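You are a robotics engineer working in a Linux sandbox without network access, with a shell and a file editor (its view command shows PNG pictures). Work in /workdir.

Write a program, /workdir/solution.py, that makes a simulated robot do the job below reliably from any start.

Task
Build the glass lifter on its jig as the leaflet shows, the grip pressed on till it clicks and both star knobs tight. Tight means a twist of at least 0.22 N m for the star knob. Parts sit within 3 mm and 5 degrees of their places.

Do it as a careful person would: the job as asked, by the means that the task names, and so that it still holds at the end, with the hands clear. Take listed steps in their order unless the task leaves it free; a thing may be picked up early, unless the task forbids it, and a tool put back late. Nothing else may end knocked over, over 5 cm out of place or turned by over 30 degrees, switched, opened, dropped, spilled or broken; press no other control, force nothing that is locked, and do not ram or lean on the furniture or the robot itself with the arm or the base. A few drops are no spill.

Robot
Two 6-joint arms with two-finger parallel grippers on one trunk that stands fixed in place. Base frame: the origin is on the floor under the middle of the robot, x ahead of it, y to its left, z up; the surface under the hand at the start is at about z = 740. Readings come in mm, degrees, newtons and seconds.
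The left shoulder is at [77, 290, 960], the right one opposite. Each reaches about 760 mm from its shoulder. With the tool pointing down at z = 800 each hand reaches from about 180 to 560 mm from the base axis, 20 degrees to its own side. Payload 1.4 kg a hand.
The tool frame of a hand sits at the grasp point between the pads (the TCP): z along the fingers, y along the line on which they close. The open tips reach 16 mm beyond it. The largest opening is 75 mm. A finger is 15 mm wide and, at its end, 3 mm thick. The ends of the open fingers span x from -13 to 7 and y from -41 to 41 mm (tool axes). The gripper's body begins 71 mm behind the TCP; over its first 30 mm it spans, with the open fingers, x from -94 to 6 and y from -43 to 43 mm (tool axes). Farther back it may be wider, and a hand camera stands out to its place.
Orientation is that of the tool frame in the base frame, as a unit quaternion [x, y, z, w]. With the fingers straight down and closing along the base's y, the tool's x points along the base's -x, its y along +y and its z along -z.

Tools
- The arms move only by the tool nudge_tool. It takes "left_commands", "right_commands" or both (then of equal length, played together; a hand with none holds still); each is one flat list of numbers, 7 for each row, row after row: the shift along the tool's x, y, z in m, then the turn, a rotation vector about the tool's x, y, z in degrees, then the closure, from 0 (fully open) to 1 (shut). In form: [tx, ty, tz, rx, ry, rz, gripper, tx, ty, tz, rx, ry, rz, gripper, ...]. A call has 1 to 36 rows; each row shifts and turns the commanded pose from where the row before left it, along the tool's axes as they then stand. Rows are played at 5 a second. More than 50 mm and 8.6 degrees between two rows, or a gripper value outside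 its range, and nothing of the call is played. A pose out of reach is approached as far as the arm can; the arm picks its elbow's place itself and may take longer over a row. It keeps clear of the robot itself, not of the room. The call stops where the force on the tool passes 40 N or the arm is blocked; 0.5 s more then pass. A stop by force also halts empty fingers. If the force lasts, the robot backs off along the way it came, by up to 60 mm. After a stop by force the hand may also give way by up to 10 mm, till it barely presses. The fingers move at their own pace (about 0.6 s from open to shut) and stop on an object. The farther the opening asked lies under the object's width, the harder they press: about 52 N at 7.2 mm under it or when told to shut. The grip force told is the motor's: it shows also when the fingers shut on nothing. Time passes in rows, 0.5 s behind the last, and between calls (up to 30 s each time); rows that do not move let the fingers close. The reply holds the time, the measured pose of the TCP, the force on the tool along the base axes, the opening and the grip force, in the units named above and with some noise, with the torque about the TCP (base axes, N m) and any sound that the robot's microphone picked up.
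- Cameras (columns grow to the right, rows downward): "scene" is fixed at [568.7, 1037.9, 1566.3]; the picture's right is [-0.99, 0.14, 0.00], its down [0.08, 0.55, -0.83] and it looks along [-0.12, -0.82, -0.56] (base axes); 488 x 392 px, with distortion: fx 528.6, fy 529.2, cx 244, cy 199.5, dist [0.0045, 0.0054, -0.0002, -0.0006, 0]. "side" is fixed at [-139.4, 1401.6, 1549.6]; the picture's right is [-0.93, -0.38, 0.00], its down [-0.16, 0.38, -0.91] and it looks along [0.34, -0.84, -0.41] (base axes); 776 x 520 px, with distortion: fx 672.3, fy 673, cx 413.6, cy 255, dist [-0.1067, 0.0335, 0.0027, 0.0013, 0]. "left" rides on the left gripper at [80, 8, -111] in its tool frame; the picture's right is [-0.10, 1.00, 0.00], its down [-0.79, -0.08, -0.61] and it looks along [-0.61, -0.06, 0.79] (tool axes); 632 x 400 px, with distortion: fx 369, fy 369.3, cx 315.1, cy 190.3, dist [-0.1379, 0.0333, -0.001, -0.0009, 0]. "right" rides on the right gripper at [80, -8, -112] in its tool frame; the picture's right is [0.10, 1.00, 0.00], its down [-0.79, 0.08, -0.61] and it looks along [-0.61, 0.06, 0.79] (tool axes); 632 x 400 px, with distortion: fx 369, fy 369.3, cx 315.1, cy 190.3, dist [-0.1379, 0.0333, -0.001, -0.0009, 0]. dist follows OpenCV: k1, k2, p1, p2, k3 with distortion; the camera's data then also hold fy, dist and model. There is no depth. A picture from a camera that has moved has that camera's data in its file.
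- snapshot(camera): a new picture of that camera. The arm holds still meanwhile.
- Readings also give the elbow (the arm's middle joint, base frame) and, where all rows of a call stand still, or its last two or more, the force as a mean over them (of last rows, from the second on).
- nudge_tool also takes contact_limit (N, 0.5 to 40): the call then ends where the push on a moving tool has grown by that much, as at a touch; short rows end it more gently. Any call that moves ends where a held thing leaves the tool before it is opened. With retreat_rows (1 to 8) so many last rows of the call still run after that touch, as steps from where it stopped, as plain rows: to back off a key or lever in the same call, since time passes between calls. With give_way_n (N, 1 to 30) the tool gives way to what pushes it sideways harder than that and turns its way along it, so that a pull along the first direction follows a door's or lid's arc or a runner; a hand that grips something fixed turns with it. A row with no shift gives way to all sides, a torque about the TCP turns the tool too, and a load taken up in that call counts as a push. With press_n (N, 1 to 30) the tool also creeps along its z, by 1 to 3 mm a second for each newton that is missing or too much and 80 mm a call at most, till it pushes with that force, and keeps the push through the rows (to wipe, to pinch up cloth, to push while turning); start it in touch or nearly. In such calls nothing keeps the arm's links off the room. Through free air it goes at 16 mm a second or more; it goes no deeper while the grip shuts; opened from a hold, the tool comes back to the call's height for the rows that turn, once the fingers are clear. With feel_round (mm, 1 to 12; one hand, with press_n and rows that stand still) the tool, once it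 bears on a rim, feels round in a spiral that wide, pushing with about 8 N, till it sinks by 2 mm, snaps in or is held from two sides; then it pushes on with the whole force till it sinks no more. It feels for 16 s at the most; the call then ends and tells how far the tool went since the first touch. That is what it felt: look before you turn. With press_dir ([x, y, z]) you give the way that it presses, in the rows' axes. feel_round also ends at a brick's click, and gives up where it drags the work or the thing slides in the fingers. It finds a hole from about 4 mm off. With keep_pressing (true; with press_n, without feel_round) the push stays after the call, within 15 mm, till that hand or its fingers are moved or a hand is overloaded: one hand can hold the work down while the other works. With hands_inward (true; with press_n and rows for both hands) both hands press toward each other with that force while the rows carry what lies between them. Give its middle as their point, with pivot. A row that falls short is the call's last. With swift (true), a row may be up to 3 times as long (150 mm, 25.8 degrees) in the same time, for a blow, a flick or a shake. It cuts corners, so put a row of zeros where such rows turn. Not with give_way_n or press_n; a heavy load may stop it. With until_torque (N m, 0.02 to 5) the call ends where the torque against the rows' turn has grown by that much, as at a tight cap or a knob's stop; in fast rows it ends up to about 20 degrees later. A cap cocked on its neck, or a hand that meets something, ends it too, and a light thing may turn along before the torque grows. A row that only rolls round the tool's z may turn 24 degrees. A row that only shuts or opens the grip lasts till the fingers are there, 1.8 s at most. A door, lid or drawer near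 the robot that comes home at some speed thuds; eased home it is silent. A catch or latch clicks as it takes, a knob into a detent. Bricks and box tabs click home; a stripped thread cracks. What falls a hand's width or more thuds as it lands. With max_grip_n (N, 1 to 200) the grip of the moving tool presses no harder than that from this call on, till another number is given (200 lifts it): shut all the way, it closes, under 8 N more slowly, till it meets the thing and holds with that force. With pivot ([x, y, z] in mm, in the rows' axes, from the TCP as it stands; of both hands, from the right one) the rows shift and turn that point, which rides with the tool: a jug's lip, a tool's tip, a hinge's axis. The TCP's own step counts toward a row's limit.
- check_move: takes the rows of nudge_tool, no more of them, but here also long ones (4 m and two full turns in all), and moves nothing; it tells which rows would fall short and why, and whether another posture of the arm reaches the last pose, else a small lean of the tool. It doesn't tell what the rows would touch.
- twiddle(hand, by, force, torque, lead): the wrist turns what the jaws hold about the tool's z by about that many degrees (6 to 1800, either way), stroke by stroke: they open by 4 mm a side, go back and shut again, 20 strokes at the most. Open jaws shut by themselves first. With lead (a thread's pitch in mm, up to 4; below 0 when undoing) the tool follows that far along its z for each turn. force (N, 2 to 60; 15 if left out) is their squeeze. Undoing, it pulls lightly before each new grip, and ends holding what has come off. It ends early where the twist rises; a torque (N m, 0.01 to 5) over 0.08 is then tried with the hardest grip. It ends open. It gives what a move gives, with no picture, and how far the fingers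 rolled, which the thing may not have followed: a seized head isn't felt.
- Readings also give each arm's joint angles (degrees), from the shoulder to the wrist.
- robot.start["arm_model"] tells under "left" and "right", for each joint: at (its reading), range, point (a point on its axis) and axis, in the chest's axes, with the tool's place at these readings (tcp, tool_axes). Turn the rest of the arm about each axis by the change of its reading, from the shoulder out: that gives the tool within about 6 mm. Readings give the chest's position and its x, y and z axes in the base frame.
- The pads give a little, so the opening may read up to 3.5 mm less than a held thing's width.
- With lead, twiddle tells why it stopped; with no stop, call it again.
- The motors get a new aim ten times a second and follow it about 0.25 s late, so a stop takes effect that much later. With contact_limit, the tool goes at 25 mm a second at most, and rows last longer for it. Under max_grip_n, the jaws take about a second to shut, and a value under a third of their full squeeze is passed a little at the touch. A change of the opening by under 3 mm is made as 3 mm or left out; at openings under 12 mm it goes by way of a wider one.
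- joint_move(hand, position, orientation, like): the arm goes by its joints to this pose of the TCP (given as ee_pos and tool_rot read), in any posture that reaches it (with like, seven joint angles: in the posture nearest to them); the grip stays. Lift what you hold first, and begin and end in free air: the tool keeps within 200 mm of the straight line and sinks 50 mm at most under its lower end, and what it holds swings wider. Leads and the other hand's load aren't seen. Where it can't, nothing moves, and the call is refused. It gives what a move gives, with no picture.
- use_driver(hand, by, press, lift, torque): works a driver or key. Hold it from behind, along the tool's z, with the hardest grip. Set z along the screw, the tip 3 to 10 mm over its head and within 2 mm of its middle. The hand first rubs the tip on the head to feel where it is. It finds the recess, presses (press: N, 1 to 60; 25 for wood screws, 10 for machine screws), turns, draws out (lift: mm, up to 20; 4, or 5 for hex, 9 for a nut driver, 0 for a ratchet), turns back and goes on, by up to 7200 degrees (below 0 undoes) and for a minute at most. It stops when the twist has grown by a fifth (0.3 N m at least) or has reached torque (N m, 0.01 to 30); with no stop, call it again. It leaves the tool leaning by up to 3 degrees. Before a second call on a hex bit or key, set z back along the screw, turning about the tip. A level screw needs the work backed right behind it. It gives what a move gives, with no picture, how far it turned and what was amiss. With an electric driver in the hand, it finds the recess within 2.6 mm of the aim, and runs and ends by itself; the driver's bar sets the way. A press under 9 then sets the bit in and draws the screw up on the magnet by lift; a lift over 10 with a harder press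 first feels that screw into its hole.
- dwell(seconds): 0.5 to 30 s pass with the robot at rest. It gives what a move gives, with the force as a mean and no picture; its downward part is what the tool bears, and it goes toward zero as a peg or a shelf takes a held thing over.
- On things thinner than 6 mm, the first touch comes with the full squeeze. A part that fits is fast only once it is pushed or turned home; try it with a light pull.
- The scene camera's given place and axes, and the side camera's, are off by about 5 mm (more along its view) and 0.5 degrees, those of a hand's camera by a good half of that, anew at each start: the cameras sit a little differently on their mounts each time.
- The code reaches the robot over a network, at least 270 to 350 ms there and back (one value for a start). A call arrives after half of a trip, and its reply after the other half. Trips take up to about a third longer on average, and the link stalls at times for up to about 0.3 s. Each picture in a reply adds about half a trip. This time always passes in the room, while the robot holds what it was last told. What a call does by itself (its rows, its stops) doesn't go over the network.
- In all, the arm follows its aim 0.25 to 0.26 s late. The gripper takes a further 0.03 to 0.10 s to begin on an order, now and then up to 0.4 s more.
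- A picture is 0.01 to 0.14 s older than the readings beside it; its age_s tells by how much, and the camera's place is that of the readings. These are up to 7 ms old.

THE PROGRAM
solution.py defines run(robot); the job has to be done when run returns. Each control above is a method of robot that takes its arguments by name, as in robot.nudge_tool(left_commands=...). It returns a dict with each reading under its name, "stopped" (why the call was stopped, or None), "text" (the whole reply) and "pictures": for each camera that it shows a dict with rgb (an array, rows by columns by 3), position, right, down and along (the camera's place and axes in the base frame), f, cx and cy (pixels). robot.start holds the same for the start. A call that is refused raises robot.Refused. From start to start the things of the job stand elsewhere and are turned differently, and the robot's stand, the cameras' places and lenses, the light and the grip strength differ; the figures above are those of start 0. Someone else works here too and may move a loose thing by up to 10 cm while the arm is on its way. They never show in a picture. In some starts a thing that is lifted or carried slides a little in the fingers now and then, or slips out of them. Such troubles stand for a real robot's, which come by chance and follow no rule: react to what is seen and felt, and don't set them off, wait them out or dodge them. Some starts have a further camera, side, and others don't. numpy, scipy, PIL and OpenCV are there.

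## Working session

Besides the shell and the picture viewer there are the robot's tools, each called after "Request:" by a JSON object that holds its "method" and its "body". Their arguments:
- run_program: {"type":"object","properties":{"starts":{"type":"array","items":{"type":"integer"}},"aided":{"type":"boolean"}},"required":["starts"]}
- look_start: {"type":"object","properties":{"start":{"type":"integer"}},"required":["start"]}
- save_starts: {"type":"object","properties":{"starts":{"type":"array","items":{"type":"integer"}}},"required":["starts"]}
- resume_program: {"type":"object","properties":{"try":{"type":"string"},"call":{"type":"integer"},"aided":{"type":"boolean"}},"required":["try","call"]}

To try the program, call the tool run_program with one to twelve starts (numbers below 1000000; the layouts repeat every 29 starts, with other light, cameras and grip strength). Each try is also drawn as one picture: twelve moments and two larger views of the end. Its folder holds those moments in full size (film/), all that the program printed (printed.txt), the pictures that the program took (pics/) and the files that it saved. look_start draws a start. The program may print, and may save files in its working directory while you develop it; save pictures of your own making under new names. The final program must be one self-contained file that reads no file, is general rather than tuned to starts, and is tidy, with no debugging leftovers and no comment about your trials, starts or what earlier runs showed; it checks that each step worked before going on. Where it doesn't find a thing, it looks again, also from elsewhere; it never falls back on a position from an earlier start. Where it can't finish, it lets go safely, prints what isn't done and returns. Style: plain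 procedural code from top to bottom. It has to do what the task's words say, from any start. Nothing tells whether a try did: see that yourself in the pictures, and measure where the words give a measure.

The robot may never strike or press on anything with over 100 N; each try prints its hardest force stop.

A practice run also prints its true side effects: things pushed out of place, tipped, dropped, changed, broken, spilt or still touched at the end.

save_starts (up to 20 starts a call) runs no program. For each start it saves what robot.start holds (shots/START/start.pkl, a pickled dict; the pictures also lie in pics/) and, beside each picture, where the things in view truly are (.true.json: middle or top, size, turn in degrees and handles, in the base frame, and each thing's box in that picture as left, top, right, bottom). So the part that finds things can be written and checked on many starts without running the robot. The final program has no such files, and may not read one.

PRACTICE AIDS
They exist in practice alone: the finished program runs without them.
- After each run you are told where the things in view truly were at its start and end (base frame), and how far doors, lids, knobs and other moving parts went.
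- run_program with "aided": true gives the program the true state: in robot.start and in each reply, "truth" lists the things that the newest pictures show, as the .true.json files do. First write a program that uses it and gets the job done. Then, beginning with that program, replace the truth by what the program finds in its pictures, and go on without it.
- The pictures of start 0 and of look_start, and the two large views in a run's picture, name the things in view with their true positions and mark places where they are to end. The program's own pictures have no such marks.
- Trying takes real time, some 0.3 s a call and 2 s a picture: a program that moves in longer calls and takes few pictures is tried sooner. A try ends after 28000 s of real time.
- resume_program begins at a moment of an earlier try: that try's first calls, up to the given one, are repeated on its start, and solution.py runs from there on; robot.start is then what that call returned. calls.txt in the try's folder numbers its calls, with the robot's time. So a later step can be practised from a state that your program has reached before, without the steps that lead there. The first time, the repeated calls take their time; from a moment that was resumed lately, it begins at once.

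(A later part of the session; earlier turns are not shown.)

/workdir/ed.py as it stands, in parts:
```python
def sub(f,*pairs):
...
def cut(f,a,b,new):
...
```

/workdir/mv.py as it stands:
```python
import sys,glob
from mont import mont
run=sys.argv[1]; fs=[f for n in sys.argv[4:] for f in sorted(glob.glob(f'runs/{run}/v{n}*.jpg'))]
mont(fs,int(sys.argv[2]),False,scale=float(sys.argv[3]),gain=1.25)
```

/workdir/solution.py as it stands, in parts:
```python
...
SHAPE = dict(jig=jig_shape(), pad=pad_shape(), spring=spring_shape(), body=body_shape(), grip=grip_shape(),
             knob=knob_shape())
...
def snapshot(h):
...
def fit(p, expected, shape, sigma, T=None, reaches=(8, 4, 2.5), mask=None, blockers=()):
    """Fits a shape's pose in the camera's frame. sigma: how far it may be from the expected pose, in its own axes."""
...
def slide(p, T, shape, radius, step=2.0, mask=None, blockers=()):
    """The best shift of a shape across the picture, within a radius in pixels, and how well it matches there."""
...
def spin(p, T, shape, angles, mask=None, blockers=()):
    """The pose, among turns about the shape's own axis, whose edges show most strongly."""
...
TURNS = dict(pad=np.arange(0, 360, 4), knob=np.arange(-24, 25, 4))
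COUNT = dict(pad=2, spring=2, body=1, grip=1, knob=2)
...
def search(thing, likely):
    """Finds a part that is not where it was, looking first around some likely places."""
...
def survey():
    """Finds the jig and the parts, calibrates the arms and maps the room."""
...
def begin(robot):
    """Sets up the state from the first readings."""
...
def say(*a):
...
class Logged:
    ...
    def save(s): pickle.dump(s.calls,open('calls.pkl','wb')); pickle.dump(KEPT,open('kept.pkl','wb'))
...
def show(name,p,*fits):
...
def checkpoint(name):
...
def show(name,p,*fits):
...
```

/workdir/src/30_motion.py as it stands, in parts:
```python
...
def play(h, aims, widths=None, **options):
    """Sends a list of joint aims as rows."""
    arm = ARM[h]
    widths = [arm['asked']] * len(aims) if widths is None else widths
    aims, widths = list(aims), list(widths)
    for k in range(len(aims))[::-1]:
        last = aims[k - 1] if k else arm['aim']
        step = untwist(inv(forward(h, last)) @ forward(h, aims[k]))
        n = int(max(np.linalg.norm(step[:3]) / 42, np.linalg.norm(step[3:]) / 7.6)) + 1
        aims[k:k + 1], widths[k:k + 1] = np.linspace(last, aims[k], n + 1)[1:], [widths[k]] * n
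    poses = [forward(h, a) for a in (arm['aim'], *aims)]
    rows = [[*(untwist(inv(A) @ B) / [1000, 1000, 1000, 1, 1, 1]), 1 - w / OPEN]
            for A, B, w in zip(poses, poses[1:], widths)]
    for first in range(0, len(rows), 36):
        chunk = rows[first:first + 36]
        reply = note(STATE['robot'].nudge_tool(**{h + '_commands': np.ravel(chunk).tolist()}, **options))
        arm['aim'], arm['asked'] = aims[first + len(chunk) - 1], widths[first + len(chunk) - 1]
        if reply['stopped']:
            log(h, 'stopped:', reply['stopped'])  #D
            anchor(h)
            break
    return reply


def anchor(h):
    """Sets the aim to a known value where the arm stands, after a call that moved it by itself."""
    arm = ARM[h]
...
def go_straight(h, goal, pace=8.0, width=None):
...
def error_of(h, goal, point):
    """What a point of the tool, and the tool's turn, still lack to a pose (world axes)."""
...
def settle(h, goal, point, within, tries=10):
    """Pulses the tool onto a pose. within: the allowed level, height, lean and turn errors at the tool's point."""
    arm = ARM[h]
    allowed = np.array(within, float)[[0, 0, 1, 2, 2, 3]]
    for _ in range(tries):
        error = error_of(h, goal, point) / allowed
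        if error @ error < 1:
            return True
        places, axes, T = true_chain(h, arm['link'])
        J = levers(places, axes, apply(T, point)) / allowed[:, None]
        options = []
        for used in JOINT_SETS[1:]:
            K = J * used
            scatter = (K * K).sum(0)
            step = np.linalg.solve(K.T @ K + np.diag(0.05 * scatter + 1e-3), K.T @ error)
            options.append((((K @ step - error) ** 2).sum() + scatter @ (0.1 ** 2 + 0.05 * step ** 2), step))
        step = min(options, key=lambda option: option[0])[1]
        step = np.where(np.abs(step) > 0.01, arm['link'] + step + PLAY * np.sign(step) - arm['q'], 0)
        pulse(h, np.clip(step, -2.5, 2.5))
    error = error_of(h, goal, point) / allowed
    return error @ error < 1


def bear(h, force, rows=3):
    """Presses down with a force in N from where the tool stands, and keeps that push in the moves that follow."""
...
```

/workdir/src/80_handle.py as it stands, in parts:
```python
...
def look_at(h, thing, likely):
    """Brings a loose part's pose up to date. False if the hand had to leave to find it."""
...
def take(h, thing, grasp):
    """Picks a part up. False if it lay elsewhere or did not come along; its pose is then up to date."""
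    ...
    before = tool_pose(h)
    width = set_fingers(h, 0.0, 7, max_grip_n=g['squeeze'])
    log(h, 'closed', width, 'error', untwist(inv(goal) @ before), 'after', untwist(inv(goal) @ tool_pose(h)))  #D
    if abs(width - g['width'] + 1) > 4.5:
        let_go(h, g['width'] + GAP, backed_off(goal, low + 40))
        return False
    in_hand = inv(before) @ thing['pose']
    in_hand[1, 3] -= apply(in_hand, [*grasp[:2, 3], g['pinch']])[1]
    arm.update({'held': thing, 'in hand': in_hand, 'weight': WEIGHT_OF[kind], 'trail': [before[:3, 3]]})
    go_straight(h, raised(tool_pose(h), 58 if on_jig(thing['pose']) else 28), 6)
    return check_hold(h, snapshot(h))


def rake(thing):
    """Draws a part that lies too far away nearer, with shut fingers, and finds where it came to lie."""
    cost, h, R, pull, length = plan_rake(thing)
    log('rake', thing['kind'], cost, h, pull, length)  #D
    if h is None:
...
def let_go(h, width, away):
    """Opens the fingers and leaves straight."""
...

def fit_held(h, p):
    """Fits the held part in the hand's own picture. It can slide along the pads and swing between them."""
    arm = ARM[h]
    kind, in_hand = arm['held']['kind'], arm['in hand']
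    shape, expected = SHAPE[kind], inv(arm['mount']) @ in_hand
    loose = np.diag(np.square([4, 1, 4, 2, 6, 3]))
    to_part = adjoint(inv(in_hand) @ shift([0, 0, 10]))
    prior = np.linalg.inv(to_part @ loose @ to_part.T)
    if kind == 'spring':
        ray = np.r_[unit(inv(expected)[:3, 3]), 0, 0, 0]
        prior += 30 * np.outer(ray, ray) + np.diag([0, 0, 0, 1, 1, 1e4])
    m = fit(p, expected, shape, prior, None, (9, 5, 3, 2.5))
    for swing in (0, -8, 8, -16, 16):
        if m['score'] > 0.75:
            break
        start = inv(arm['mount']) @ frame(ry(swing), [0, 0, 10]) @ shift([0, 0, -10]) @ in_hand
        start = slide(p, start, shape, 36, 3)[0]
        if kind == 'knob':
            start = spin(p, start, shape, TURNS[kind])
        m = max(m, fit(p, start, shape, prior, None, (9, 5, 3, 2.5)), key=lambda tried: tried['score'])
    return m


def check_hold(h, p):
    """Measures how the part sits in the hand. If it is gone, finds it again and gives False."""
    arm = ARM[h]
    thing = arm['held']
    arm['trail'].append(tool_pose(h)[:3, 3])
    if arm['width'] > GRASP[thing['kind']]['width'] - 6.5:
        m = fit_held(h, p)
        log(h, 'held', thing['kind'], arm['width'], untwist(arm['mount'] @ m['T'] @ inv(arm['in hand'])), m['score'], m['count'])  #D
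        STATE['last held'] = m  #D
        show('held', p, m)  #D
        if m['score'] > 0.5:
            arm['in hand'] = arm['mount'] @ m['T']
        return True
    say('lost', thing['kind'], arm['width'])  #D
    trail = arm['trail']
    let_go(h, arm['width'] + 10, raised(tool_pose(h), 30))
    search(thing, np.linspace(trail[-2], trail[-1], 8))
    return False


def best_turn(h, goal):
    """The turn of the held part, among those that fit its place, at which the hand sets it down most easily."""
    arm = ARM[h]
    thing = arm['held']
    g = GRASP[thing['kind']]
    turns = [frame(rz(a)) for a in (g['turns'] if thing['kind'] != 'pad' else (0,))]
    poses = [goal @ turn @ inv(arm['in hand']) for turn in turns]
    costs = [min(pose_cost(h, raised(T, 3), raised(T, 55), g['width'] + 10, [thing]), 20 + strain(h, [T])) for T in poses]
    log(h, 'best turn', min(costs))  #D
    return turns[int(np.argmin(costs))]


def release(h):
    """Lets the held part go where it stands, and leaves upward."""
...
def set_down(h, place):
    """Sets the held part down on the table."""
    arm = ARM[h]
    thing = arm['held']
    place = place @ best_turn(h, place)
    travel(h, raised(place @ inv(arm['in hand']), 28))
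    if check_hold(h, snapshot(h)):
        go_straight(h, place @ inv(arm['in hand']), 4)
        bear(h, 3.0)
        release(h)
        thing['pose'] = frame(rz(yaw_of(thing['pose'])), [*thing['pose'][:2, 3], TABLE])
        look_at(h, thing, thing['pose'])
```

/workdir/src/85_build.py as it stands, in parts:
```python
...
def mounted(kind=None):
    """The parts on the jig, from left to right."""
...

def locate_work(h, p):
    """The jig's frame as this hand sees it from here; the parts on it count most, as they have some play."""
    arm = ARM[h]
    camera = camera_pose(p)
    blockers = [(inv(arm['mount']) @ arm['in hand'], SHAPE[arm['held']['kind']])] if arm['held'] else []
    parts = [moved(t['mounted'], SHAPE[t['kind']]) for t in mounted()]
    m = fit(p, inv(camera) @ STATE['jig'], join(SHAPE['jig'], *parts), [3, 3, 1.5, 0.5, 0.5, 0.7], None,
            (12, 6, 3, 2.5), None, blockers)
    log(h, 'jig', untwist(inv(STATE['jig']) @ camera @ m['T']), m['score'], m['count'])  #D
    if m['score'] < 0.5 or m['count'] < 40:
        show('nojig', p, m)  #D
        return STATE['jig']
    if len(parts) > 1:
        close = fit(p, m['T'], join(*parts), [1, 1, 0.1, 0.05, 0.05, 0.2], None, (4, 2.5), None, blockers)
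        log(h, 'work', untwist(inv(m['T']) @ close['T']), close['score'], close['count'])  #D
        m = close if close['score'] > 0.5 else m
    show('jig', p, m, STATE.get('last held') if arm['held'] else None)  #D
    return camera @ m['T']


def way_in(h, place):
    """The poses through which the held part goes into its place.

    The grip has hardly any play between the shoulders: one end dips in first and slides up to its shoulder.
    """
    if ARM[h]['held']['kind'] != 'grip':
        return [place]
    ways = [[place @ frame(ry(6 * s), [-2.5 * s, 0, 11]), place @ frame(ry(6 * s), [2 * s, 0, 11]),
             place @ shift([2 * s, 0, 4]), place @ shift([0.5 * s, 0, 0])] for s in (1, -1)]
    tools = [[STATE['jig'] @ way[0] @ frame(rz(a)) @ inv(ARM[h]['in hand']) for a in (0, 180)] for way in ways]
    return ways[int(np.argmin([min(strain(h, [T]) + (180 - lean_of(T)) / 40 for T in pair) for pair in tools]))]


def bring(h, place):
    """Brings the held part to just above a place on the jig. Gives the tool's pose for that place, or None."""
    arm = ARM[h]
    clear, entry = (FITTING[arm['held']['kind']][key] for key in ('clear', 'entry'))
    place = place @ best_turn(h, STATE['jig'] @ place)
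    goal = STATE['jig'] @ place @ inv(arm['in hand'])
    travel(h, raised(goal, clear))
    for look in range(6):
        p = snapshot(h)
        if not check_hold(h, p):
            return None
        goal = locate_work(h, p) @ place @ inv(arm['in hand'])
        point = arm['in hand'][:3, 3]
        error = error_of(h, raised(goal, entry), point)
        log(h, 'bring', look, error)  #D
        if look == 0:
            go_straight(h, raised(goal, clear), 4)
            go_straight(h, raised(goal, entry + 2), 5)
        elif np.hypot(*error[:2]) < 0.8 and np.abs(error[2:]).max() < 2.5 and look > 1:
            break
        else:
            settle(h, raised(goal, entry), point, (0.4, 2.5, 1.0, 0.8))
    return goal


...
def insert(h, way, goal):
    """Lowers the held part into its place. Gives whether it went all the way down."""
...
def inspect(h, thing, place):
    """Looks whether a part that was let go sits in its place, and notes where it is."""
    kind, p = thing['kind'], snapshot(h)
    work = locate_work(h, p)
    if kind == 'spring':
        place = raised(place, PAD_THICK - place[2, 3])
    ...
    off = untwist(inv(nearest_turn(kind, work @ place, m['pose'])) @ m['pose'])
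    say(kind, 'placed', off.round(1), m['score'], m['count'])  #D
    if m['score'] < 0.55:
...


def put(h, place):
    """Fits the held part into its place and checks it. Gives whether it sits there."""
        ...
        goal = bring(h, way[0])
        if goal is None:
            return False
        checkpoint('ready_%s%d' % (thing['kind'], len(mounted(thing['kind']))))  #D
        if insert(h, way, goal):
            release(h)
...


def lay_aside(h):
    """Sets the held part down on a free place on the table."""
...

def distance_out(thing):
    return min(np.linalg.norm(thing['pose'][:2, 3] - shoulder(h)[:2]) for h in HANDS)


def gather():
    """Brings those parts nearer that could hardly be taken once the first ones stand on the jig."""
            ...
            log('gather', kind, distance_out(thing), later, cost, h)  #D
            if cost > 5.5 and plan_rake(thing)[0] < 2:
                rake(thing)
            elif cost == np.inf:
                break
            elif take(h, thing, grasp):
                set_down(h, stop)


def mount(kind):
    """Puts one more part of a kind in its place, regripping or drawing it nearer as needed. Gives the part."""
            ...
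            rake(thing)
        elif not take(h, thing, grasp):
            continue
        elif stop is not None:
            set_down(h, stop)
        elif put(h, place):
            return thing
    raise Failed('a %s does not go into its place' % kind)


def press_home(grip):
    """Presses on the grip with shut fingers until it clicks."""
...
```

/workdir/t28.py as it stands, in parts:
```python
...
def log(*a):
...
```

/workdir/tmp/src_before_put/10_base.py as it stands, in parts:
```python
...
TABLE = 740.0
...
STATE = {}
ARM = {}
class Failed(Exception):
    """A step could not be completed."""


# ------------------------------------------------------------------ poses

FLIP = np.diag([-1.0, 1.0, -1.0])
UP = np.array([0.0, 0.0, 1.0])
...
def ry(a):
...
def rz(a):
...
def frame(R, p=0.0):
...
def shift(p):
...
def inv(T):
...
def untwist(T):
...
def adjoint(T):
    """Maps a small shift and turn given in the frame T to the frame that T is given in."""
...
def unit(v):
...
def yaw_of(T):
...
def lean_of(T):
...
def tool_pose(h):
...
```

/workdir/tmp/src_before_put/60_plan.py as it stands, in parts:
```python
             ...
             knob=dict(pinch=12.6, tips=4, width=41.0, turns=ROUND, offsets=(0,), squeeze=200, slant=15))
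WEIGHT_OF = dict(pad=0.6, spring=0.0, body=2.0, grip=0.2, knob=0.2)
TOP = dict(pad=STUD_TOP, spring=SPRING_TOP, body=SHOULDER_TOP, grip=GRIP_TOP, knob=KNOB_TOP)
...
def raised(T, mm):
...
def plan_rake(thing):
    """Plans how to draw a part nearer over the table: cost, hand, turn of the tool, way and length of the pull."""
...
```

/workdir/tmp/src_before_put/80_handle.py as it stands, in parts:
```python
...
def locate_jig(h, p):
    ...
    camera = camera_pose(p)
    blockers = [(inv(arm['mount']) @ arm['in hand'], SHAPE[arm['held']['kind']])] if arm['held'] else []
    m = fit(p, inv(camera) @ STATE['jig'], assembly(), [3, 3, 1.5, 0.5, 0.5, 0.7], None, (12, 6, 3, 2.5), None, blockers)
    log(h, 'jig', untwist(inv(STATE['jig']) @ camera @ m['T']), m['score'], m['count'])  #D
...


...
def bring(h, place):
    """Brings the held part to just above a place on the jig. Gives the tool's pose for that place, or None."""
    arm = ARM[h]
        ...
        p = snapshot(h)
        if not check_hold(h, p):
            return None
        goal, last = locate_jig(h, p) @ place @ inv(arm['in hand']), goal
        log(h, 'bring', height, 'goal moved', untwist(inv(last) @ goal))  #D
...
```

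View /workdir/runs/021_start1/film.png

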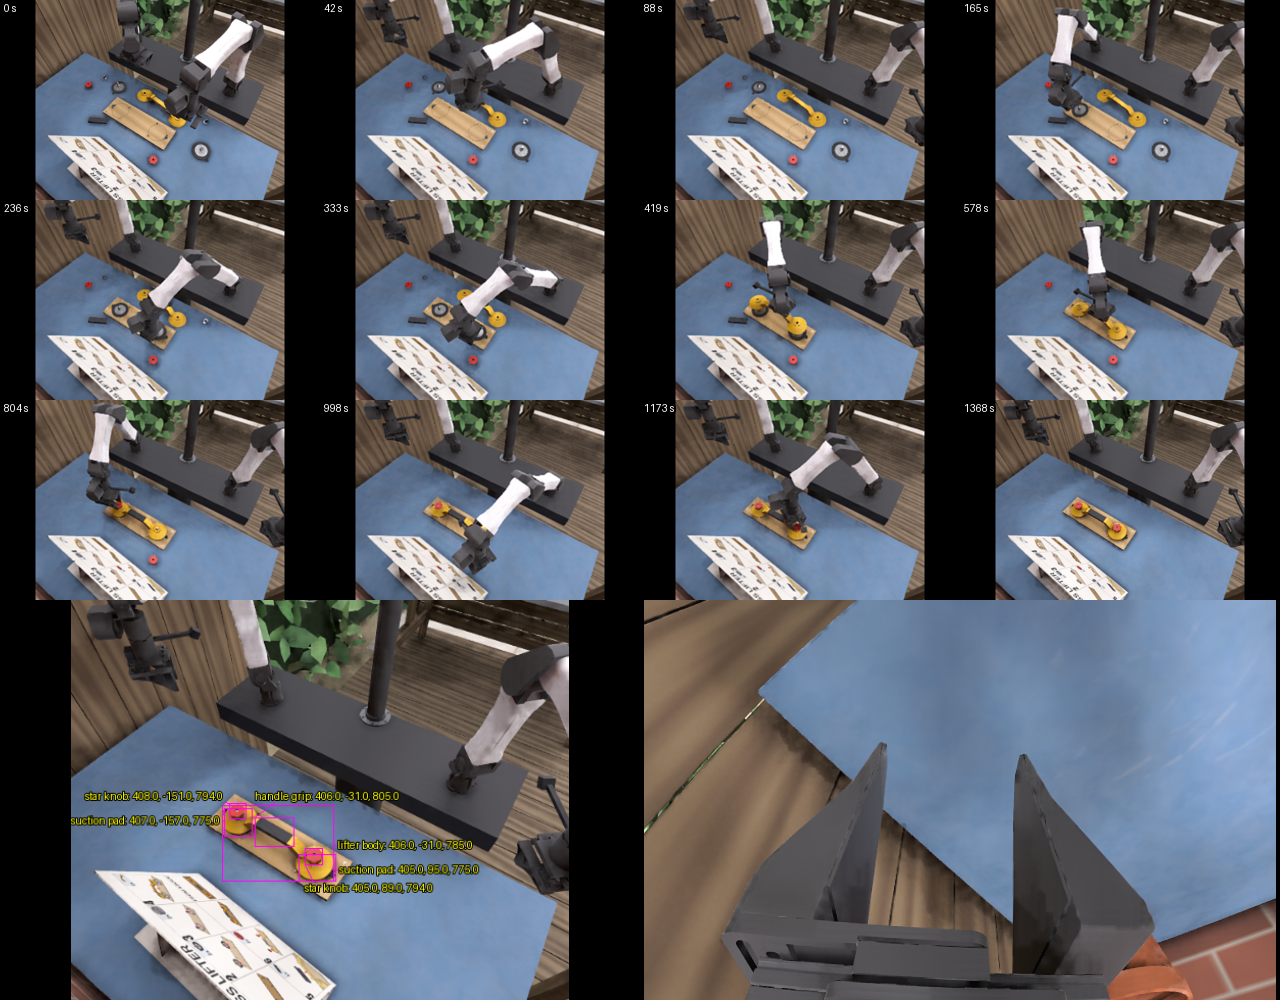

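```bash
cd /workdir && python mv.py 021_start1 3 0.5 187_jig 225_jig 225_placed 237_jig 250_jig 269_jig 277_jig 302_jig 307_jig && echo ok
```

```text
ok
```

View /workdir/tmp/m.png

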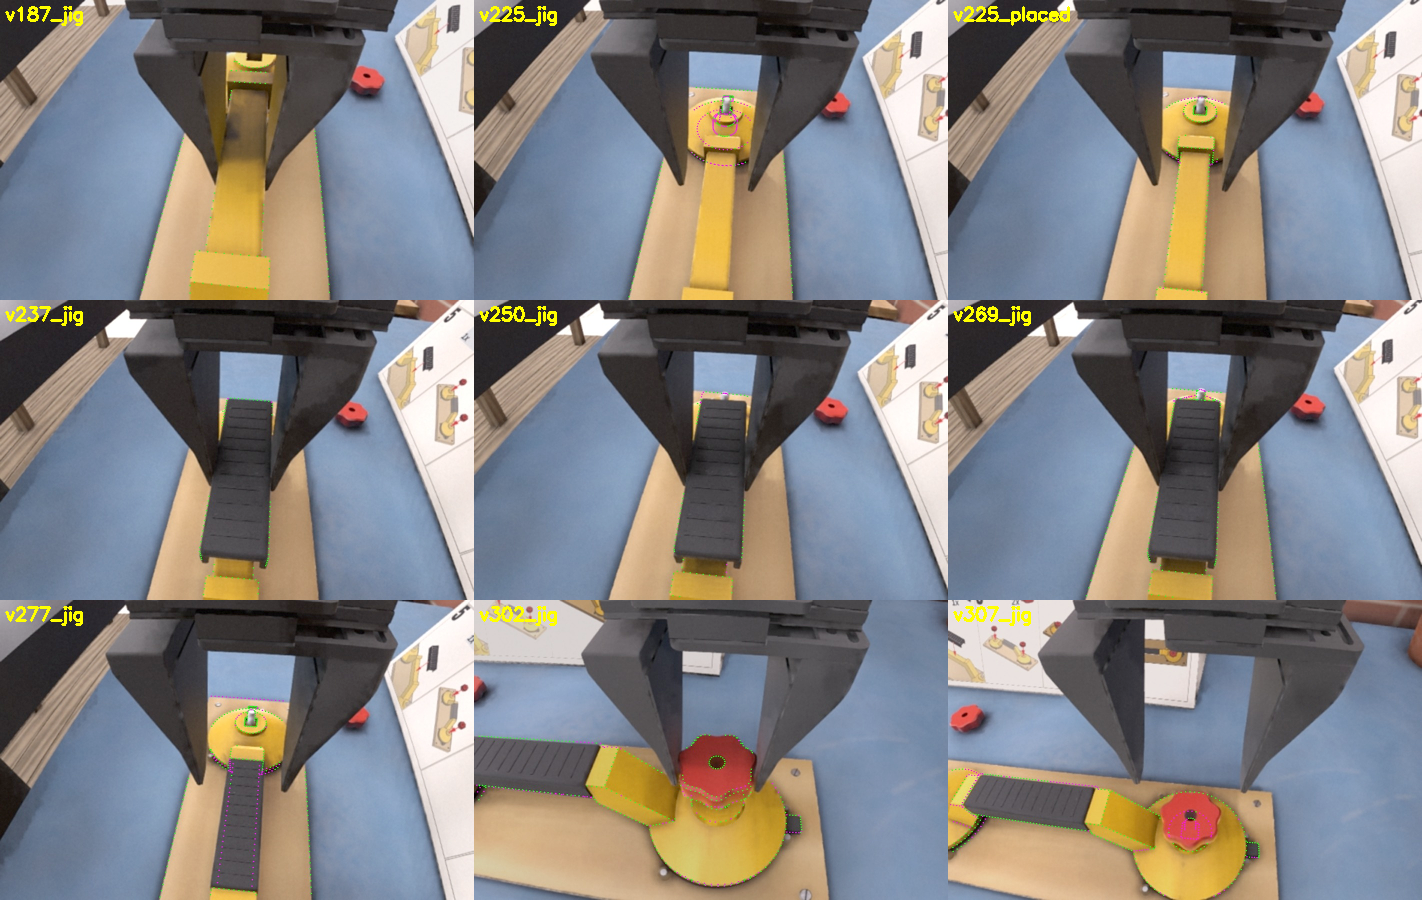

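```bash
cd /workdir && cat > /tmp/e2.py <<'E'
import sys; sys.path.insert(0,'/workdir')
from ed import *
sub('10_base.py','''    """A step could not be completed."""
''','''    """A step could not be completed."""


class Slipped(Exception):
    """The held part has left the fingers, or has shifted too far in them."""
''')
sub('30_motion.py',"""            anchor(h)
            break
    return reply
""","""            anchor(h)
        if arm['held'] and abs(arm['width'] - arm['hold width']) > 3:
            raise Slipped(h)
        if reply['stopped']:
            break
    return reply
""",
"""        step = min(options, key=lambda option: option[0])[1]
""","""        expected, step = min(options, key=lambda option: option[0])
        if expected > error @ error - 0.4:
            break
""")
sub('30_motion.py',"""        if error @ error < 1:
            return True
        places""","""        if error @ error < 1:
            break
        places""","""    error = error_of(h, goal, point) / allowed
    return error @ error < 1
""","")
cut('80_handle.py','def fit_held(h, p):','def best_turn(','''def fit_held(h, p):
    """Fits the held part in the hand's own picture. It can slide along the pads and swing between them."""
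    arm = ARM[h]
    kind, in_hand = arm['held']['kind'], arm['in hand']
    shape, to_camera = SHAPE[kind], inv(arm['mount'])

    def fit_near(pose, spread, start=None):
        to_part = adjoint(inv(pose) @ shift([0, 0, 10]))
        prior = np.linalg.inv(to_part @ np.diag(np.square(spread)) @ to_part.T)
        if kind == 'spring':
            ray = np.r_[unit(inv(to_camera @ pose)[:3, 3]), 0, 0, 0]
            prior += 30 * np.outer(ray, ray) + np.diag([0, 0, 0, 1, 1, 1e4])
        return fit(p, to_camera @ pose, shape, prior, start, (9, 5, 3, 2.5) if spread[0] > 1 else (3, 2.5))

    m = fit_near(in_hand, [4, 1, 4, 2, 6, 3])
    if 'hold score' in arm:
        same = fit_near(in_hand, [0.2, 0.2, 0.2, 0.2, 0.3, 0.2])
        m = same if same['score'] > max(m['score'], arm['hold score']) - 0.1 else m
    for swing, sunk in itertools.product((0, -8, 8, -16, 16, -30, 30, -45, 45, -60, 60), (0, 0.35, 0.7)):
        if m['score'] > (0.75 if abs(swing) < 20 else 0.6):
            break
        pose = frame(ry(swing), [0, 0, 10]) @ shift([0, 0, -10]) @ in_hand @ shift([0, 0, -sunk * DEPTH[kind]])
        start = slide(p, to_camera @ pose, shape, 36, 3)[0]
        if kind == 'knob':
            start = spin(p, start, shape, TURNS[kind])
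        m = max(m, fit_near(pose, [4, 1, 4, 2, 6, 3], start), key=lambda tried: tried['score'])
    return m


def check_hold(h, p):
    """Measures how the part sits in the hand."""
    arm = ARM[h]
    m = fit_held(h, p)
    log(h, 'held', arm['held']['kind'], arm['width'], untwist(arm['mount'] @ m['T'] @ inv(arm['in hand'])), m['score'], m['count'])  #D
    STATE['last held'] = m  #D
    show('held', p, m)  #D
    arm['trail'].append(tool_pose(h)[:3, 3])
    if m['score'] < 0.45:
        raise Slipped(h)
    arm.update({'in hand': arm['mount'] @ m['T'], 'hold score': m['score']})
    if np.abs(untwist(inv(arm['first in hand']) @ arm['in hand']) / [9, 9, 0.55 * DEPTH[arm['held']['kind']], 14, 14, 90]).max() > 1:
        raise Slipped(h)


''')
sub('80_handle.py',"""    arm.update({'held': thing, 'in hand': in_hand, 'weight': WEIGHT_OF[kind], 'trail': [before[:3, 3]]})
""","""    arm.pop('hold score', None)
    arm.update({'held': thing, 'in hand': in_hand, 'first in hand': in_hand, 'hold width': width,
                'weight': WEIGHT_OF[kind], 'trail': [before[:3, 3]]})
""","    return check_hold(h, snapshot(h))\n","    check_hold(h, snapshot(h))\n    return True\n",
"""    if check_hold(h, snapshot(h)):
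        go_straight(h, place @ inv(arm['in hand']), 4)
        bear(h, 3.0)
        release(h)
        thing['pose'] = frame(rz(yaw_of(thing['pose'])), [*thing['pose'][:2, 3], TABLE])
        look_at(h, thing, thing['pose'])
""","""    check_hold(h, snapshot(h))
    go_straight(h, place @ inv(arm['in hand']), 4)
    bear(h, 3.0)
    release(h)
    thing['pose'] = frame(rz(yaw_of(thing['pose'])), [*thing['pose'][:2, 3], TABLE])
    look_at(h, thing, thing['pose'])
""")
sub('60_plan.py',"WEIGHT_OF = ","DEPTH = dict(pad=36, spring=11, body=22, grip=11, knob=14)\nWEIGHT_OF = ")
sub('85_build.py',"def locate_work(h, p):","def locate_work(h, p, hiding=()):",
"""    blockers = [(inv(arm['mount']) @ arm['in hand'], SHAPE[arm['held']['kind']])] if arm['held'] else []
""","""    blockers = [(inv(camera) @ thing['pose'], SHAPE[thing['kind']]) for thing in hiding]
    if arm['held']:
        blockers.append((inv(arm['mount']) @ arm['in hand'], SHAPE[arm['held']['kind']]))
""",
"    work = locate_work(h, p)\n    if kind == 'spring':","    work = locate_work(h, p, [thing])\n    if kind == 'spring':",
"""[-2.5 * s, 0, 11]), place @ frame(ry(6 * s), [2 * s, 0, 11]),
             place @ shift([2 * s, 0, 4])""","""[-4 * s, 0, 11]), place @ frame(ry(6 * s), [3 * s, 0, 11]),
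             place @ shift([3 * s, 0, 4])""",
" Gives the tool's pose for that place, or None."," Gives the tool's pose for that place.",
"    for look in range(6):","    for look in range(5):",
"""        if not check_hold(h, p):
            return None
""","""        check_hold(h, p)
""",
"elif np.hypot(*error[:2]) < 0.8 and np.abs(error[2:]).max() < 2.5 and look > 1:","elif np.abs(error / [0.9, 0.9, 3.5, 2, 2, 2]).max() < 0.4 + 0.3 * look:",
"point, (0.4, 2.5, 1.0, 0.8))","point, (0.5, 2.5, 1.2, 0.4 if arm['held']['kind'] == 'body' else 1.0), 6)",
"""        if goal is None:
            return False
""","")
sub('85_build.py','''def distance_out(thing):''','''def recover(h):
    """Deals with a part that has slipped: sets it down if it still hangs in the fingers, and finds it again."""
    arm = ARM[h]
    thing = arm['held']
    likely = np.linspace(arm['trail'][-1], tool_pose(h)[:3, 3], 8)
    say('slipped', thing['kind'], arm['width'], likely[0], likely[-1])  #D
    checkpoint('slip%d' % len(STATE['robot'].calls))  #D
    show('slip', snapshot(h))  #D
    arm.update({'hold width': arm['width'], 'press': 0.0})
    try:
        if arm['width'] > 3:
            go_straight(h, raised(tool_pose(h), 25), 5)
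            arm.pop('hold score', None)
            p = snapshot(h)
            m = fit_held(h, p)
            show('awry', p, m)  #D
            say('awry', untwist(arm['mount'] @ m['T'] @ inv(arm['first in hand'])), m['score'])  #D
            arm['in hand'] = arm['first in hand'] = arm['mount'] @ m['T']
            lay_aside(h)
            return
    except Slipped:
        likely = np.vstack([likely, tool_pose(h)[:3, 3]])
    let_go(h, arm['width'], raised(tool_pose(h), 40))
    search(thing, likely)
    say('found', thing['pose'][:3, 3], lean_of(thing['pose']))  #D


def distance_out(thing):''',
"""            if cost > 5.5 and plan_rake(thing)[0] < 2:
                rake(thing)
            elif cost == np.inf:
                break
            elif take(h, thing, grasp):
                set_down(h, stop)
""","""            if cost > 5.5 and plan_rake(thing)[0] < 2:
                rake(thing)
            elif cost == np.inf:
                break
            else:
                carry(h, thing, grasp, stop)
""",
'''def gather():''','''def carry(h, thing, grasp, stop, place=None):
    """Takes a part to a stop on the table, or else to its place on the jig. Gives whether it is mounted."""
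    try:
        if take(h, thing, grasp):
            if stop is None:
                return put(h, place)
            set_down(h, stop)
    except Slipped:
        recover(h)
    return False


def gather():''',
"""        elif not take(h, thing, grasp):
            continue
        elif stop is not None:
            set_down(h, stop)
        elif put(h, place):
""","""        elif carry(h, thing, grasp, stop, place):
""",
"        checkpoint('ready_%s%d' % (thing['kind'], len(mounted(thing['kind']))))  #D\n","")
E
python /tmp/e2.py && cat > m_d.py <<'E'
def run(robot):
    robot=Logged(robot); begin(robot)
    try:
        survey(); checkpoint('survey'); robot.save()
        gather(); checkpoint('gather')
        for kind,count in COUNT.items():
            for k in range(count):
                thing=mount(kind); checkpoint('%s%d'%(kind,k))
                if kind=='grip': press_home(thing); checkpoint('clicked')
                robot.save()
        say('done',STATE['reply']['time'])
    except Exception: say(traceback.format_exc()[-400:])
    robot.save()
E
sed -i "s/    say(kind, 'placed', off.round(1), m\['score'\], m\['count'\])  #D/    log(kind, 'placed', off.round(1), m['score'], m['count'])  #D/" src/85_build.py && python build.py m_d.py && python -m pyflakes solution.py 2>/dev/null | head; python t28.py 7 | cut -c1-200
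```

```text
7   gather grip 609.0 inf inf None;   rake grip -2.4 right 60.0;   gather grip 549.1 inf inf None;   plan pad 1 2.1 left 23.0 False;   plan pad -1 1.8 right 16.0 False;   plan spring -1 0.6 right 16.0
```

Request:
{"method": "run_program", "body": {"starts": [29,31,32,33,34,35,36,37,39,40,42,43]}}

```text
start 29: the program ran to its end; ended at 1194 s after 517 calls; force stops 0; side effects: none; picture: runs/022_start29/film.png
truly, at the start (base frame, mm): suction pad middle [486.0, 279.0, 763.0], turned 152.0 degrees; coil spring middle [663.0, -29.0, 747.0], turned 39.0 degrees; suction pad middle [426.0, -283.0, 763.0], turned -28.0 degrees; coil spring middle [581.0, -114.0, 747.0], turned 134.0 degrees; lifter body middle [362.0, -1.0, 766.0], turned -95.0 degrees; handle grip middle [637.0, -402.0, 747.0], turned 67.0 degrees; star knob middle [606.0, 180.0, 749.0], turned -167.0 degrees; star knob middle [481.0, -453.0, 749.0], turned 27.0 degrees
truly, at the end (base frame, mm): suction pad middle [505.0, 95.0, 775.0], turned 89.0 degrees; coil spring middle [505.0, 87.0, 766.0], turned 83.0 degrees; suction pad middle [504.0, -158.0, 775.0], turned -90.0 degrees; coil spring middle [503.0, -152.0, 766.0], turned 135.0 degrees; lifter body middle [505.0, -32.0, 785.0], turned -90.0 degrees; handle grip middle [535.0, -354.0, 747.0], turned 60.0 degrees; star knob middle [606.0, 180.0, 749.0], turned -167.0 degrees; star knob middle [481.0, -453.0, 749.0], turned 27.0 degrees; clay plant pot middle [865.0, -550.0, 810.0], turned -90.0 degrees
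slipped body 0.0 [504.26 -59.84 803.06] [505.85 -58.79 844.09]
   elif carry(h, thing, grasp, stop, place):
         ~~~~~^^^^^^^^^^^^^^^^^^^^^^^^^^^^^^
  File "solution.py", line 1768, in carry
    recover(h)
    ~~~~~~~^^^
  File "solution.py", line 1752, in recover
    search(thing, likely)
    ~~~~~~^^^^^^^^^^^^^^^
  File "solution.py", line 1327, in search
    raise Failed('a %s cannot be found' % thing['kind'])
<run_path>.Failed: a body cannot be found

start 31: the program ran to its end; ended at 689 s after 275 calls; force stops 0; side effects: none; picture: runs/022_start31/film.png
truly, at the start (base frame, mm): suction pad middle [283.0, 141.0, 763.0], turned -110.0 degrees; coil spring middle [508.0, -67.0, 747.0], turned 102.0 degrees; suction pad middle [269.0, -454.0, 763.0], turned -91.0 degrees; coil spring middle [504.0, -427.0, 747.0], turned -16.0 degrees; lifter body middle [252.0, -152.0, 766.0], turned -85.0 degrees; handle grip middle [429.0, -647.0, 747.0], turned 2.0 degrees; star knob middle [443.0, 148.0, 749.0], turned 62.0 degrees; star knob middle [513.0, -262.0, 749.0], turned 72.0 degrees
truly, at the end (base frame, mm): suction pad middle [404.0, -54.0, 775.0], turned 90.0 degrees; coil spring middle [250.0, -484.0, 747.0], turned -88.0 degrees; suction pad middle [405.0, -305.0, 775.0], turned -90.0 degrees; coil spring middle [404.0, -298.0, 766.0], turned -45.0 degrees; lifter body middle [252.0, -152.0, 766.0], turned -85.0 degrees; handle grip middle [429.0, -647.0, 747.0], turned 2.0 degrees; star knob middle [443.0, 148.0, 749.0], turned 62.0 degrees; star knob middle [513.0, -262.0, 749.0], turned 72.0 degrees
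slipped spring 24.3 [396.27 -65.47 808.3 ] [396.27 -65.47 808.3 ]
awry [ -0.42   0.09   9.58   0.53 -25.73   0.04] 0.84
slipped spring 24.3 [401.27 -66.84 809.72] [401.27 -66.84 809.72]
awry [  3.42   2.01   9.28  -0.26 -25.84  -0.03] 0.85
slipped spring 24.3 [400.01 -66.74 804.06] [400.01 -66.74 804.06]
awry [  3.56  -0.88   4.1   -0.59 -26.17  -0.12] 0.84
 elif carry(h, thing, grasp, stop, place):
         ~~~~~^^^^^^^^^^^^^^^^^^^^^^^^^^^^^^
  File "solution.py", line 1768, in carry
    recover(h)
    ~~~~~~~^^^
  File "solution.py", line 1752, in recover
    search(thing, likely)
    ~~~~~~^^^^^^^^^^^^^^^
  File "solution.py", line 1327, in search
    raise Failed('a %s cannot be found' % thing['kind'])
<run_path>.Failed: a spring cannot be found

start 32: the program ran to its end; ended at 662 s after 249 calls; force stops 0; side effects: none; picture: runs/022_start32/film.png
truly, at the start (base frame, mm): suction pad middle [502.0, 418.0, 763.0], turned -76.0 degrees; coil spring middle [682.0, 354.0, 747.0], turned 147.0 degrees; suction pad middle [426.0, -229.0, 763.0], turned -11.0 degrees; coil spring middle [389.0, -360.0, 747.0], turned -43.0 degrees; lifter body middle [346.0, 10.0, 766.0], turned -87.0 degrees; handle grip middle [607.0, -237.0, 747.0], turned -97.0 degrees; star knob middle [591.0, 245.0, 749.0], turned 105.0 degrees; star knob middle [528.0, -410.0, 749.0], turned -164.0 degrees
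truly, at the end (base frame, mm): suction pad middle [504.0, 146.0, 775.0], turned 90.0 degrees; coil spring middle [502.0, 139.0, 766.0], turned 147.0 degrees; suction pad middle [504.0, -108.0, 775.0], turned -89.0 degrees; coil spring middle [503.0, -101.0, 766.0], turned -118.0 degrees; lifter body middle [503.0, 19.0, 785.0], turned -90.0 degrees; handle grip middle [503.0, 19.0, 805.0], turned -90.0 degrees; star knob middle [504.0, 139.0, 801.0], turned 90.0 degrees; star knob middle [504.0, -101.0, 801.0], turned -107.0 degrees; leaflet middle [783.0, 100.0, 873.0], turned -86.0 degrees
done 661.1

start 33: the program ran to its end; ended at 1217 s after 545 calls; force stops 0; side effects: none; picture: runs/022_start33/film.png
truly, at the start (base frame, mm): suction pad middle [323.0, 336.0, 763.0], turned -139.0 degrees; coil spring middle [597.0, 110.0, 747.0], turned -178.0 degrees; suction pad middle [324.0, -245.0, 763.0], turned -84.0 degrees; coil spring middle [550.0, -147.0, 747.0], turned 5.0 degrees; lifter body middle [301.0, 1.0, 766.0], turned -84.0 degrees; handle grip middle [435.0, -439.0, 747.0], turned 6.0 degrees; star knob middle [514.0, 320.0, 749.0], turned -49.0 degrees; star knob middle [518.0, -318.0, 749.0], turned -130.0 degrees
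truly, at the end (base frame, mm): suction pad middle [454.0, 96.0, 775.0], turned 90.0 degrees; coil spring middle [452.0, 90.0, 766.0], turned -163.0 degrees; suction pad middle [454.0, -157.0, 775.0], turned -90.0 degrees; coil spring middle [454.0, -151.0, 766.0], turned -8.0 degrees; lifter body middle [453.0, -30.0, 785.0], turned -90.0 degrees; handle grip middle [454.0, -31.0, 806.0], turned 90.0 degrees; star knob middle [514.0, 320.0, 749.0], turned -49.0 degrees; star knob middle [518.0, -318.0, 749.0], turned -130.0 degrees; leaflet middle [720.0, -141.0, 873.0], turned -95.0 degrees
Traceback (most recent call last):
  File "solution.py", line 1994, in run
    thing=mount(kind); checkpoint('%s%d'%(kind,k))
  File "solution.py", line 1811, in mount
    raise Failed('a %s does not go into its place' % kind)
<run_path>.Failed: a grip does not go into its place

start 34: the program ran to its end; ended at 700 s after 302 calls; force stops 0; side effects: none; picture: runs/022_start34/film.png
truly, at the start (base frame, mm): suction pad middle [351.0, 194.0, 763.0], turned 135.0 degrees; coil spring middle [534.0, 307.0, 747.0], turned -175.0 degrees; suction pad middle [283.0, -368.0, 763.0], turned -22.0 degrees; coil spring middle [480.0, -370.0, 747.0], turned 65.0 degrees; lifter body middle [316.0, -105.0, 766.0], turned -85.0 degrees; handle grip middle [387.0, -514.0, 747.0], turned -125.0 degrees; star knob middle [473.0, 188.0, 749.0], turned 52.0 degrees; star knob middle [578.0, -356.0, 749.0], turned 79.0 degrees; leaflet middle [733.0, -31.0, 873.0], turned -89.0 degrees
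truly, at the end (base frame, mm): suction pad middle [454.0, -4.0, 775.0], turned 89.0 degrees; coil spring middle [452.0, -10.0, 766.0], turned 169.0 degrees; suction pad middle [454.0, -258.0, 775.0], turned -90.0 degrees; coil spring middle [454.0, -252.0, 766.0], turned 67.0 degrees; lifter body middle [454.0, -131.0, 785.0], turned -90.0 degrees; handle grip middle [454.0, -131.0, 805.0], turned -90.0 degrees; star knob middle [454.0, -10.0, 801.0], turned 24.0 degrees; star knob middle [454.0, -251.0, 801.0], turned 31.0 degrees; leaflet middle [733.0, -31.0, 873.0], turned -89.0 degrees
done 699.5

start 35: the program ran to its end; ended at 824 s after 341 calls; force stops 0; side effects: none; picture: runs/022_start35/film.png
truly, at the start (base frame, mm): suction pad middle [566.0, 168.0, 763.0], turned -37.0 degrees; coil spring middle [263.0, 99.0, 747.0], turned 37.0 degrees; suction pad middle [319.0, -504.0, 763.0], turned 2.0 degrees; coil spring middle [539.0, -130.0, 747.0], turned -93.0 degrees; lifter body middle [312.0, -196.0, 766.0], turned -96.0 degrees; handle grip middle [484.0, -583.0, 747.0], turned 70.0 degrees; star knob middle [481.0, 334.0, 749.0], turned -171.0 degrees; star knob middle [455.0, -364.0, 749.0], turned 92.0 degrees
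truly, at the end (base frame, mm): suction pad middle [454.0, -2.0, 775.0], turned 89.0 degrees; coil spring middle [453.0, -8.0, 766.0], turned 98.0 degrees; suction pad middle [454.0, -256.0, 775.0], turned -90.0 degrees; coil spring middle [453.0, -250.0, 766.0], turned -107.0 degrees; lifter body middle [454.0, -129.0, 785.0], turned -90.0 degrees; handle grip middle [454.0, -129.0, 805.0], turned 90.0 degrees; star knob middle [454.0, -9.0, 801.0], turned 132.0 degrees; star knob middle [454.0, -250.0, 801.0], turned 135.0 degrees; leaflet middle [718.0, -222.0, 873.0], turned -99.0 degrees
slipped body 0.0 [ 319.05 -191.68  813.17] [ 332.35 -184.24  844.03]
found [ 314.09 -190.62  739.44] 0.14
done 823.4

start 36: the program ran to its end; ended at 619 s after 259 calls; force stops 0; side effects: lift body is still touched; picture: runs/022_start36/film.png
truly, at the start (base frame, mm): suction pad middle [437.0, 325.0, 763.0], turned 6.0 degrees; coil spring middle [665.0, 51.0, 747.0], turned 130.0 degrees; suction pad middle [529.0, -378.0, 763.0], turned 130.0 degrees; coil spring middle [427.0, -219.0, 747.0], turned 101.0 degrees; lifter body middle [401.0, -17.0, 766.0], turned -89.0 degrees; handle grip middle [654.0, -378.0, 747.0], turned -89.0 degrees; star knob middle [568.0, 313.0, 749.0], turned 83.0 degrees; star knob middle [362.0, -307.0, 749.0], turned -65.0 degrees
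truly, at the end (base frame, mm): suction pad middle [554.0, 47.0, 775.0], turned 90.0 degrees; coil spring middle [552.0, 40.0, 766.0], turned 70.0 degrees; suction pad middle [555.0, -208.0, 775.0], turned -91.0 degrees; coil spring middle [554.0, -202.0, 766.0], turned 85.0 degrees; lifter body middle [552.0, -85.0, 841.0], turned -90.0 degrees; handle grip middle [605.0, -373.0, 747.0], turned -95.0 degrees; star knob middle [568.0, 313.0, 749.0], turned 83.0 degrees; star knob middle [362.0, -307.0, 749.0], turned -65.0 degrees; leaflet middle [808.0, -15.0, 873.0], turned -90.0 degrees
^^^^
  File "solution.py", line 1765, in carry
    return put(h, place)
  File "solution.py", line 1705, in put
    goal = bring(h, way[0])
  File "solution.py", line 1630, in bring
    go_straight(h, raised(goal, clear), 4)
    ~~~~~~~~~~~^^^^^^^^^^^^^^^^^^^^^^^^^^^
  File "solution.py", line 532, in go_straight
    raise Failed('a pose is out of reach')
<run_path>.Failed: a pose is out of reach

start 37: the program ran to its end; ended at 626 s after 259 calls; force stops 0; side effects: none; picture: runs/022_start37/film.png
truly, at the start (base frame, mm): suction pad middle [316.0, 276.0, 763.0], turned 47.0 degrees; coil spring middle [546.0, 285.0, 747.0], turned -21.0 degrees; suction pad middle [336.0, -334.0, 763.0], turned 152.0 degrees; coil spring middle [479.0, -493.0, 747.0], turned -25.0 degrees; lifter body middle [317.0, -43.0, 766.0], turned -88.0 degrees; handle grip middle [491.0, -366.0, 747.0], turned -72.0 degrees; star knob middle [396.0, 166.0, 749.0], turned 94.0 degrees; star knob middle [577.0, -262.0, 749.0], turned 119.0 degrees; leaflet middle [728.0, -70.0, 873.0], turned -89.0 degrees
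truly, at the end (base frame, mm): suction pad middle [454.0, 48.0, 775.0], turned 90.0 degrees; coil spring middle [453.0, 43.0, 766.0], turned -20.0 degrees; suction pad middle [454.0, -206.0, 775.0], turned -90.0 degrees; coil spring middle [452.0, -200.0, 766.0], turned -41.0 degrees; lifter body middle [453.0, -79.0, 785.0], turned -90.0 degrees; handle grip middle [453.0, -79.0, 805.0], turned 90.0 degrees; star knob middle [454.0, 41.0, 801.0], turned 165.0 degrees; star knob middle [454.0, -200.0, 801.0], turned 22.0 degrees; leaflet middle [728.0, -70.0, 873.0], turned -89.0 degrees
done 625.8

start 39: the program ran to its end; ended at 809 s after 362 calls; force stops 0; side effects: none; picture: runs/022_start39/film.png
truly, at the start (base frame, mm): suction pad middle [320.0, 242.0, 763.0], turned -34.0 degrees; coil spring middle [566.0, 73.0, 747.0], turned 112.0 degrees; suction pad middle [324.0, -384.0, 763.0], turned 154.0 degrees; coil spring middle [337.0, -282.0, 747.0], turned -72.0 degrees; lifter body middle [310.0, -54.0, 766.0], turned -95.0 degrees; handle grip middle [641.0, -349.0, 747.0], turned -41.0 degrees; star knob middle [456.0, 171.0, 749.0], turned -86.0 degrees; star knob middle [434.0, -537.0, 749.0], turned 147.0 degrees; leaflet middle [736.0, -40.0, 873.0], turned -101.0 degrees
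truly, at the end (base frame, mm): suction pad middle [455.0, 48.0, 775.0], turned 90.0 degrees; coil spring middle [455.0, 41.0, 766.0], turned 66.0 degrees; suction pad middle [454.0, -206.0, 775.0], turned -89.0 degrees; coil spring middle [453.0, -201.0, 766.0], turned -69.0 degrees; lifter body middle [454.0, -79.0, 785.0], turned -90.0 degrees; handle grip middle [454.0, -79.0, 805.0], turned 90.0 degrees; star knob middle [455.0, 41.0, 801.0], turned -35.0 degrees; star knob middle [454.0, -200.0, 801.0], turned 171.0 degrees; leaflet middle [736.0, -40.0, 873.0], turned -101.0 degrees
done 808.5

start 40: the program ran to its end; ended at 656 s after 282 calls; force stops 0; side effects: none; picture: runs/022_start40/film.png
truly, at the start (base frame, mm): suction pad middle [377.0, 249.0, 763.0], turned 175.0 degrees; coil spring middle [532.0, 191.0, 747.0], turned -163.0 degrees; suction pad middle [321.0, -449.0, 763.0], turned -142.0 degrees; coil spring middle [659.0, -400.0, 747.0], turned -169.0 degrees; lifter body middle [367.0, -80.0, 766.0], turned -90.0 degrees; handle grip middle [575.0, -348.0, 747.0], turned -123.0 degrees; star knob middle [630.0, 322.0, 749.0], turned -10.0 degrees; star knob middle [457.0, -427.0, 749.0], turned -140.0 degrees
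truly, at the end (base frame, mm): suction pad middle [503.0, 48.0, 775.0], turned 89.0 degrees; coil spring middle [503.0, 43.0, 766.0], turned -176.0 degrees; suction pad middle [504.0, -206.0, 775.0], turned -90.0 degrees; coil spring middle [503.0, -201.0, 766.0], turned -72.0 degrees; lifter body middle [504.0, -79.0, 785.0], turned -90.0 degrees; handle grip middle [504.0, -79.0, 805.0], turned -90.0 degrees; star knob middle [503.0, 41.0, 801.0], turned -58.0 degrees; star knob middle [504.0, -200.0, 801.0], turned -176.0 degrees; leaflet middle [787.0, -69.0, 873.0], turned -93.0 degrees
slipped spring 24.7 [ 486.64 -189.34  829.15] [ 486.64 -189.34  829.15]
awry [-2.88  1.44  2.07 -0.37 14.94  0.36] 0.77
found [ 452.58 -329.6   739.74] 0.25
done 654.9

start 42: the program ran to its end; ended at 596 s after 258 calls; force stops 0; side effects: none; picture: runs/022_start42/film.png
truly, at the start (base frame, mm): suction pad middle [322.0, 203.0, 763.0], turned 62.0 degrees; coil spring middle [551.0, 84.0, 747.0], turned -63.0 degrees; suction pad middle [284.0, -413.0, 763.0], turned -164.0 degrees; coil spring middle [526.0, -173.0, 747.0], turned 126.0 degrees; lifter body middle [261.0, -101.0, 766.0], turned 96.0 degrees; handle grip middle [472.0, -438.0, 747.0], turned 146.0 degrees; star knob middle [497.0, -23.0, 749.0], turned 170.0 degrees; star knob middle [414.0, -570.0, 749.0], turned 79.0 degrees; leaflet middle [702.0, -49.0, 873.0], turned -94.0 degrees
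truly, at the end (base frame, mm): suction pad middle [405.0, -4.0, 775.0], turned 91.0 degrees; coil spring middle [406.0, -10.0, 766.0], turned -96.0 degrees; suction pad middle [404.0, -258.0, 775.0], turned -89.0 degrees; coil spring middle [402.0, -251.0, 766.0], turned 168.0 degrees; lifter body middle [404.0, -131.0, 785.0], turned 90.0 degrees; handle grip middle [404.0, -131.0, 805.0], turned -90.0 degrees; star knob middle [405.0, -10.0, 801.0], turned 171.0 degrees; star knob middle [404.0, -251.0, 801.0], turned 90.0 degrees; leaflet middle [702.0, -49.0, 873.0], turned -94.0 degrees
done 595.1

start 43: the program ran to its end; ended at 661 s after 282 calls; force stops 0; side effects: none; picture: runs/022_start43/film.png
truly, at the start (base frame, mm): suction pad middle [433.0, 220.0, 763.0], turned 138.0 degrees; coil spring middle [324.0, 110.0, 747.0], turned 113.0 degrees; suction pad middle [366.0, -343.0, 763.0], turned -100.0 degrees; coil spring middle [589.0, -376.0, 747.0], turned -100.0 degrees; lifter body middle [367.0, -98.0, 766.0], turned -95.0 degrees; handle grip middle [687.0, -516.0, 747.0], turned 127.0 degrees; star knob middle [670.0, 296.0, 749.0], turned -125.0 degrees; star knob middle [509.0, -480.0, 749.0], turned 96.0 degrees
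truly, at the end (base frame, mm): suction pad middle [504.0, -2.0, 775.0], turned 89.0 degrees; coil spring middle [505.0, -9.0, 766.0], turned 133.0 degrees; suction pad middle [505.0, -256.0, 775.0], turned -91.0 degrees; coil spring middle [504.0, -250.0, 766.0], turned -82.0 degrees; lifter body middle [505.0, -129.0, 785.0], turned -90.0 degrees; handle grip middle [505.0, -129.0, 805.0], turned -90.0 degrees; star knob middle [504.0, -9.0, 801.0], turned 170.0 degrees; star knob middle [506.0, -250.0, 801.0], turned 0.0 degrees; leaflet middle [753.0, -122.0, 873.0], turned -97.0 degrees
done 660.5
```

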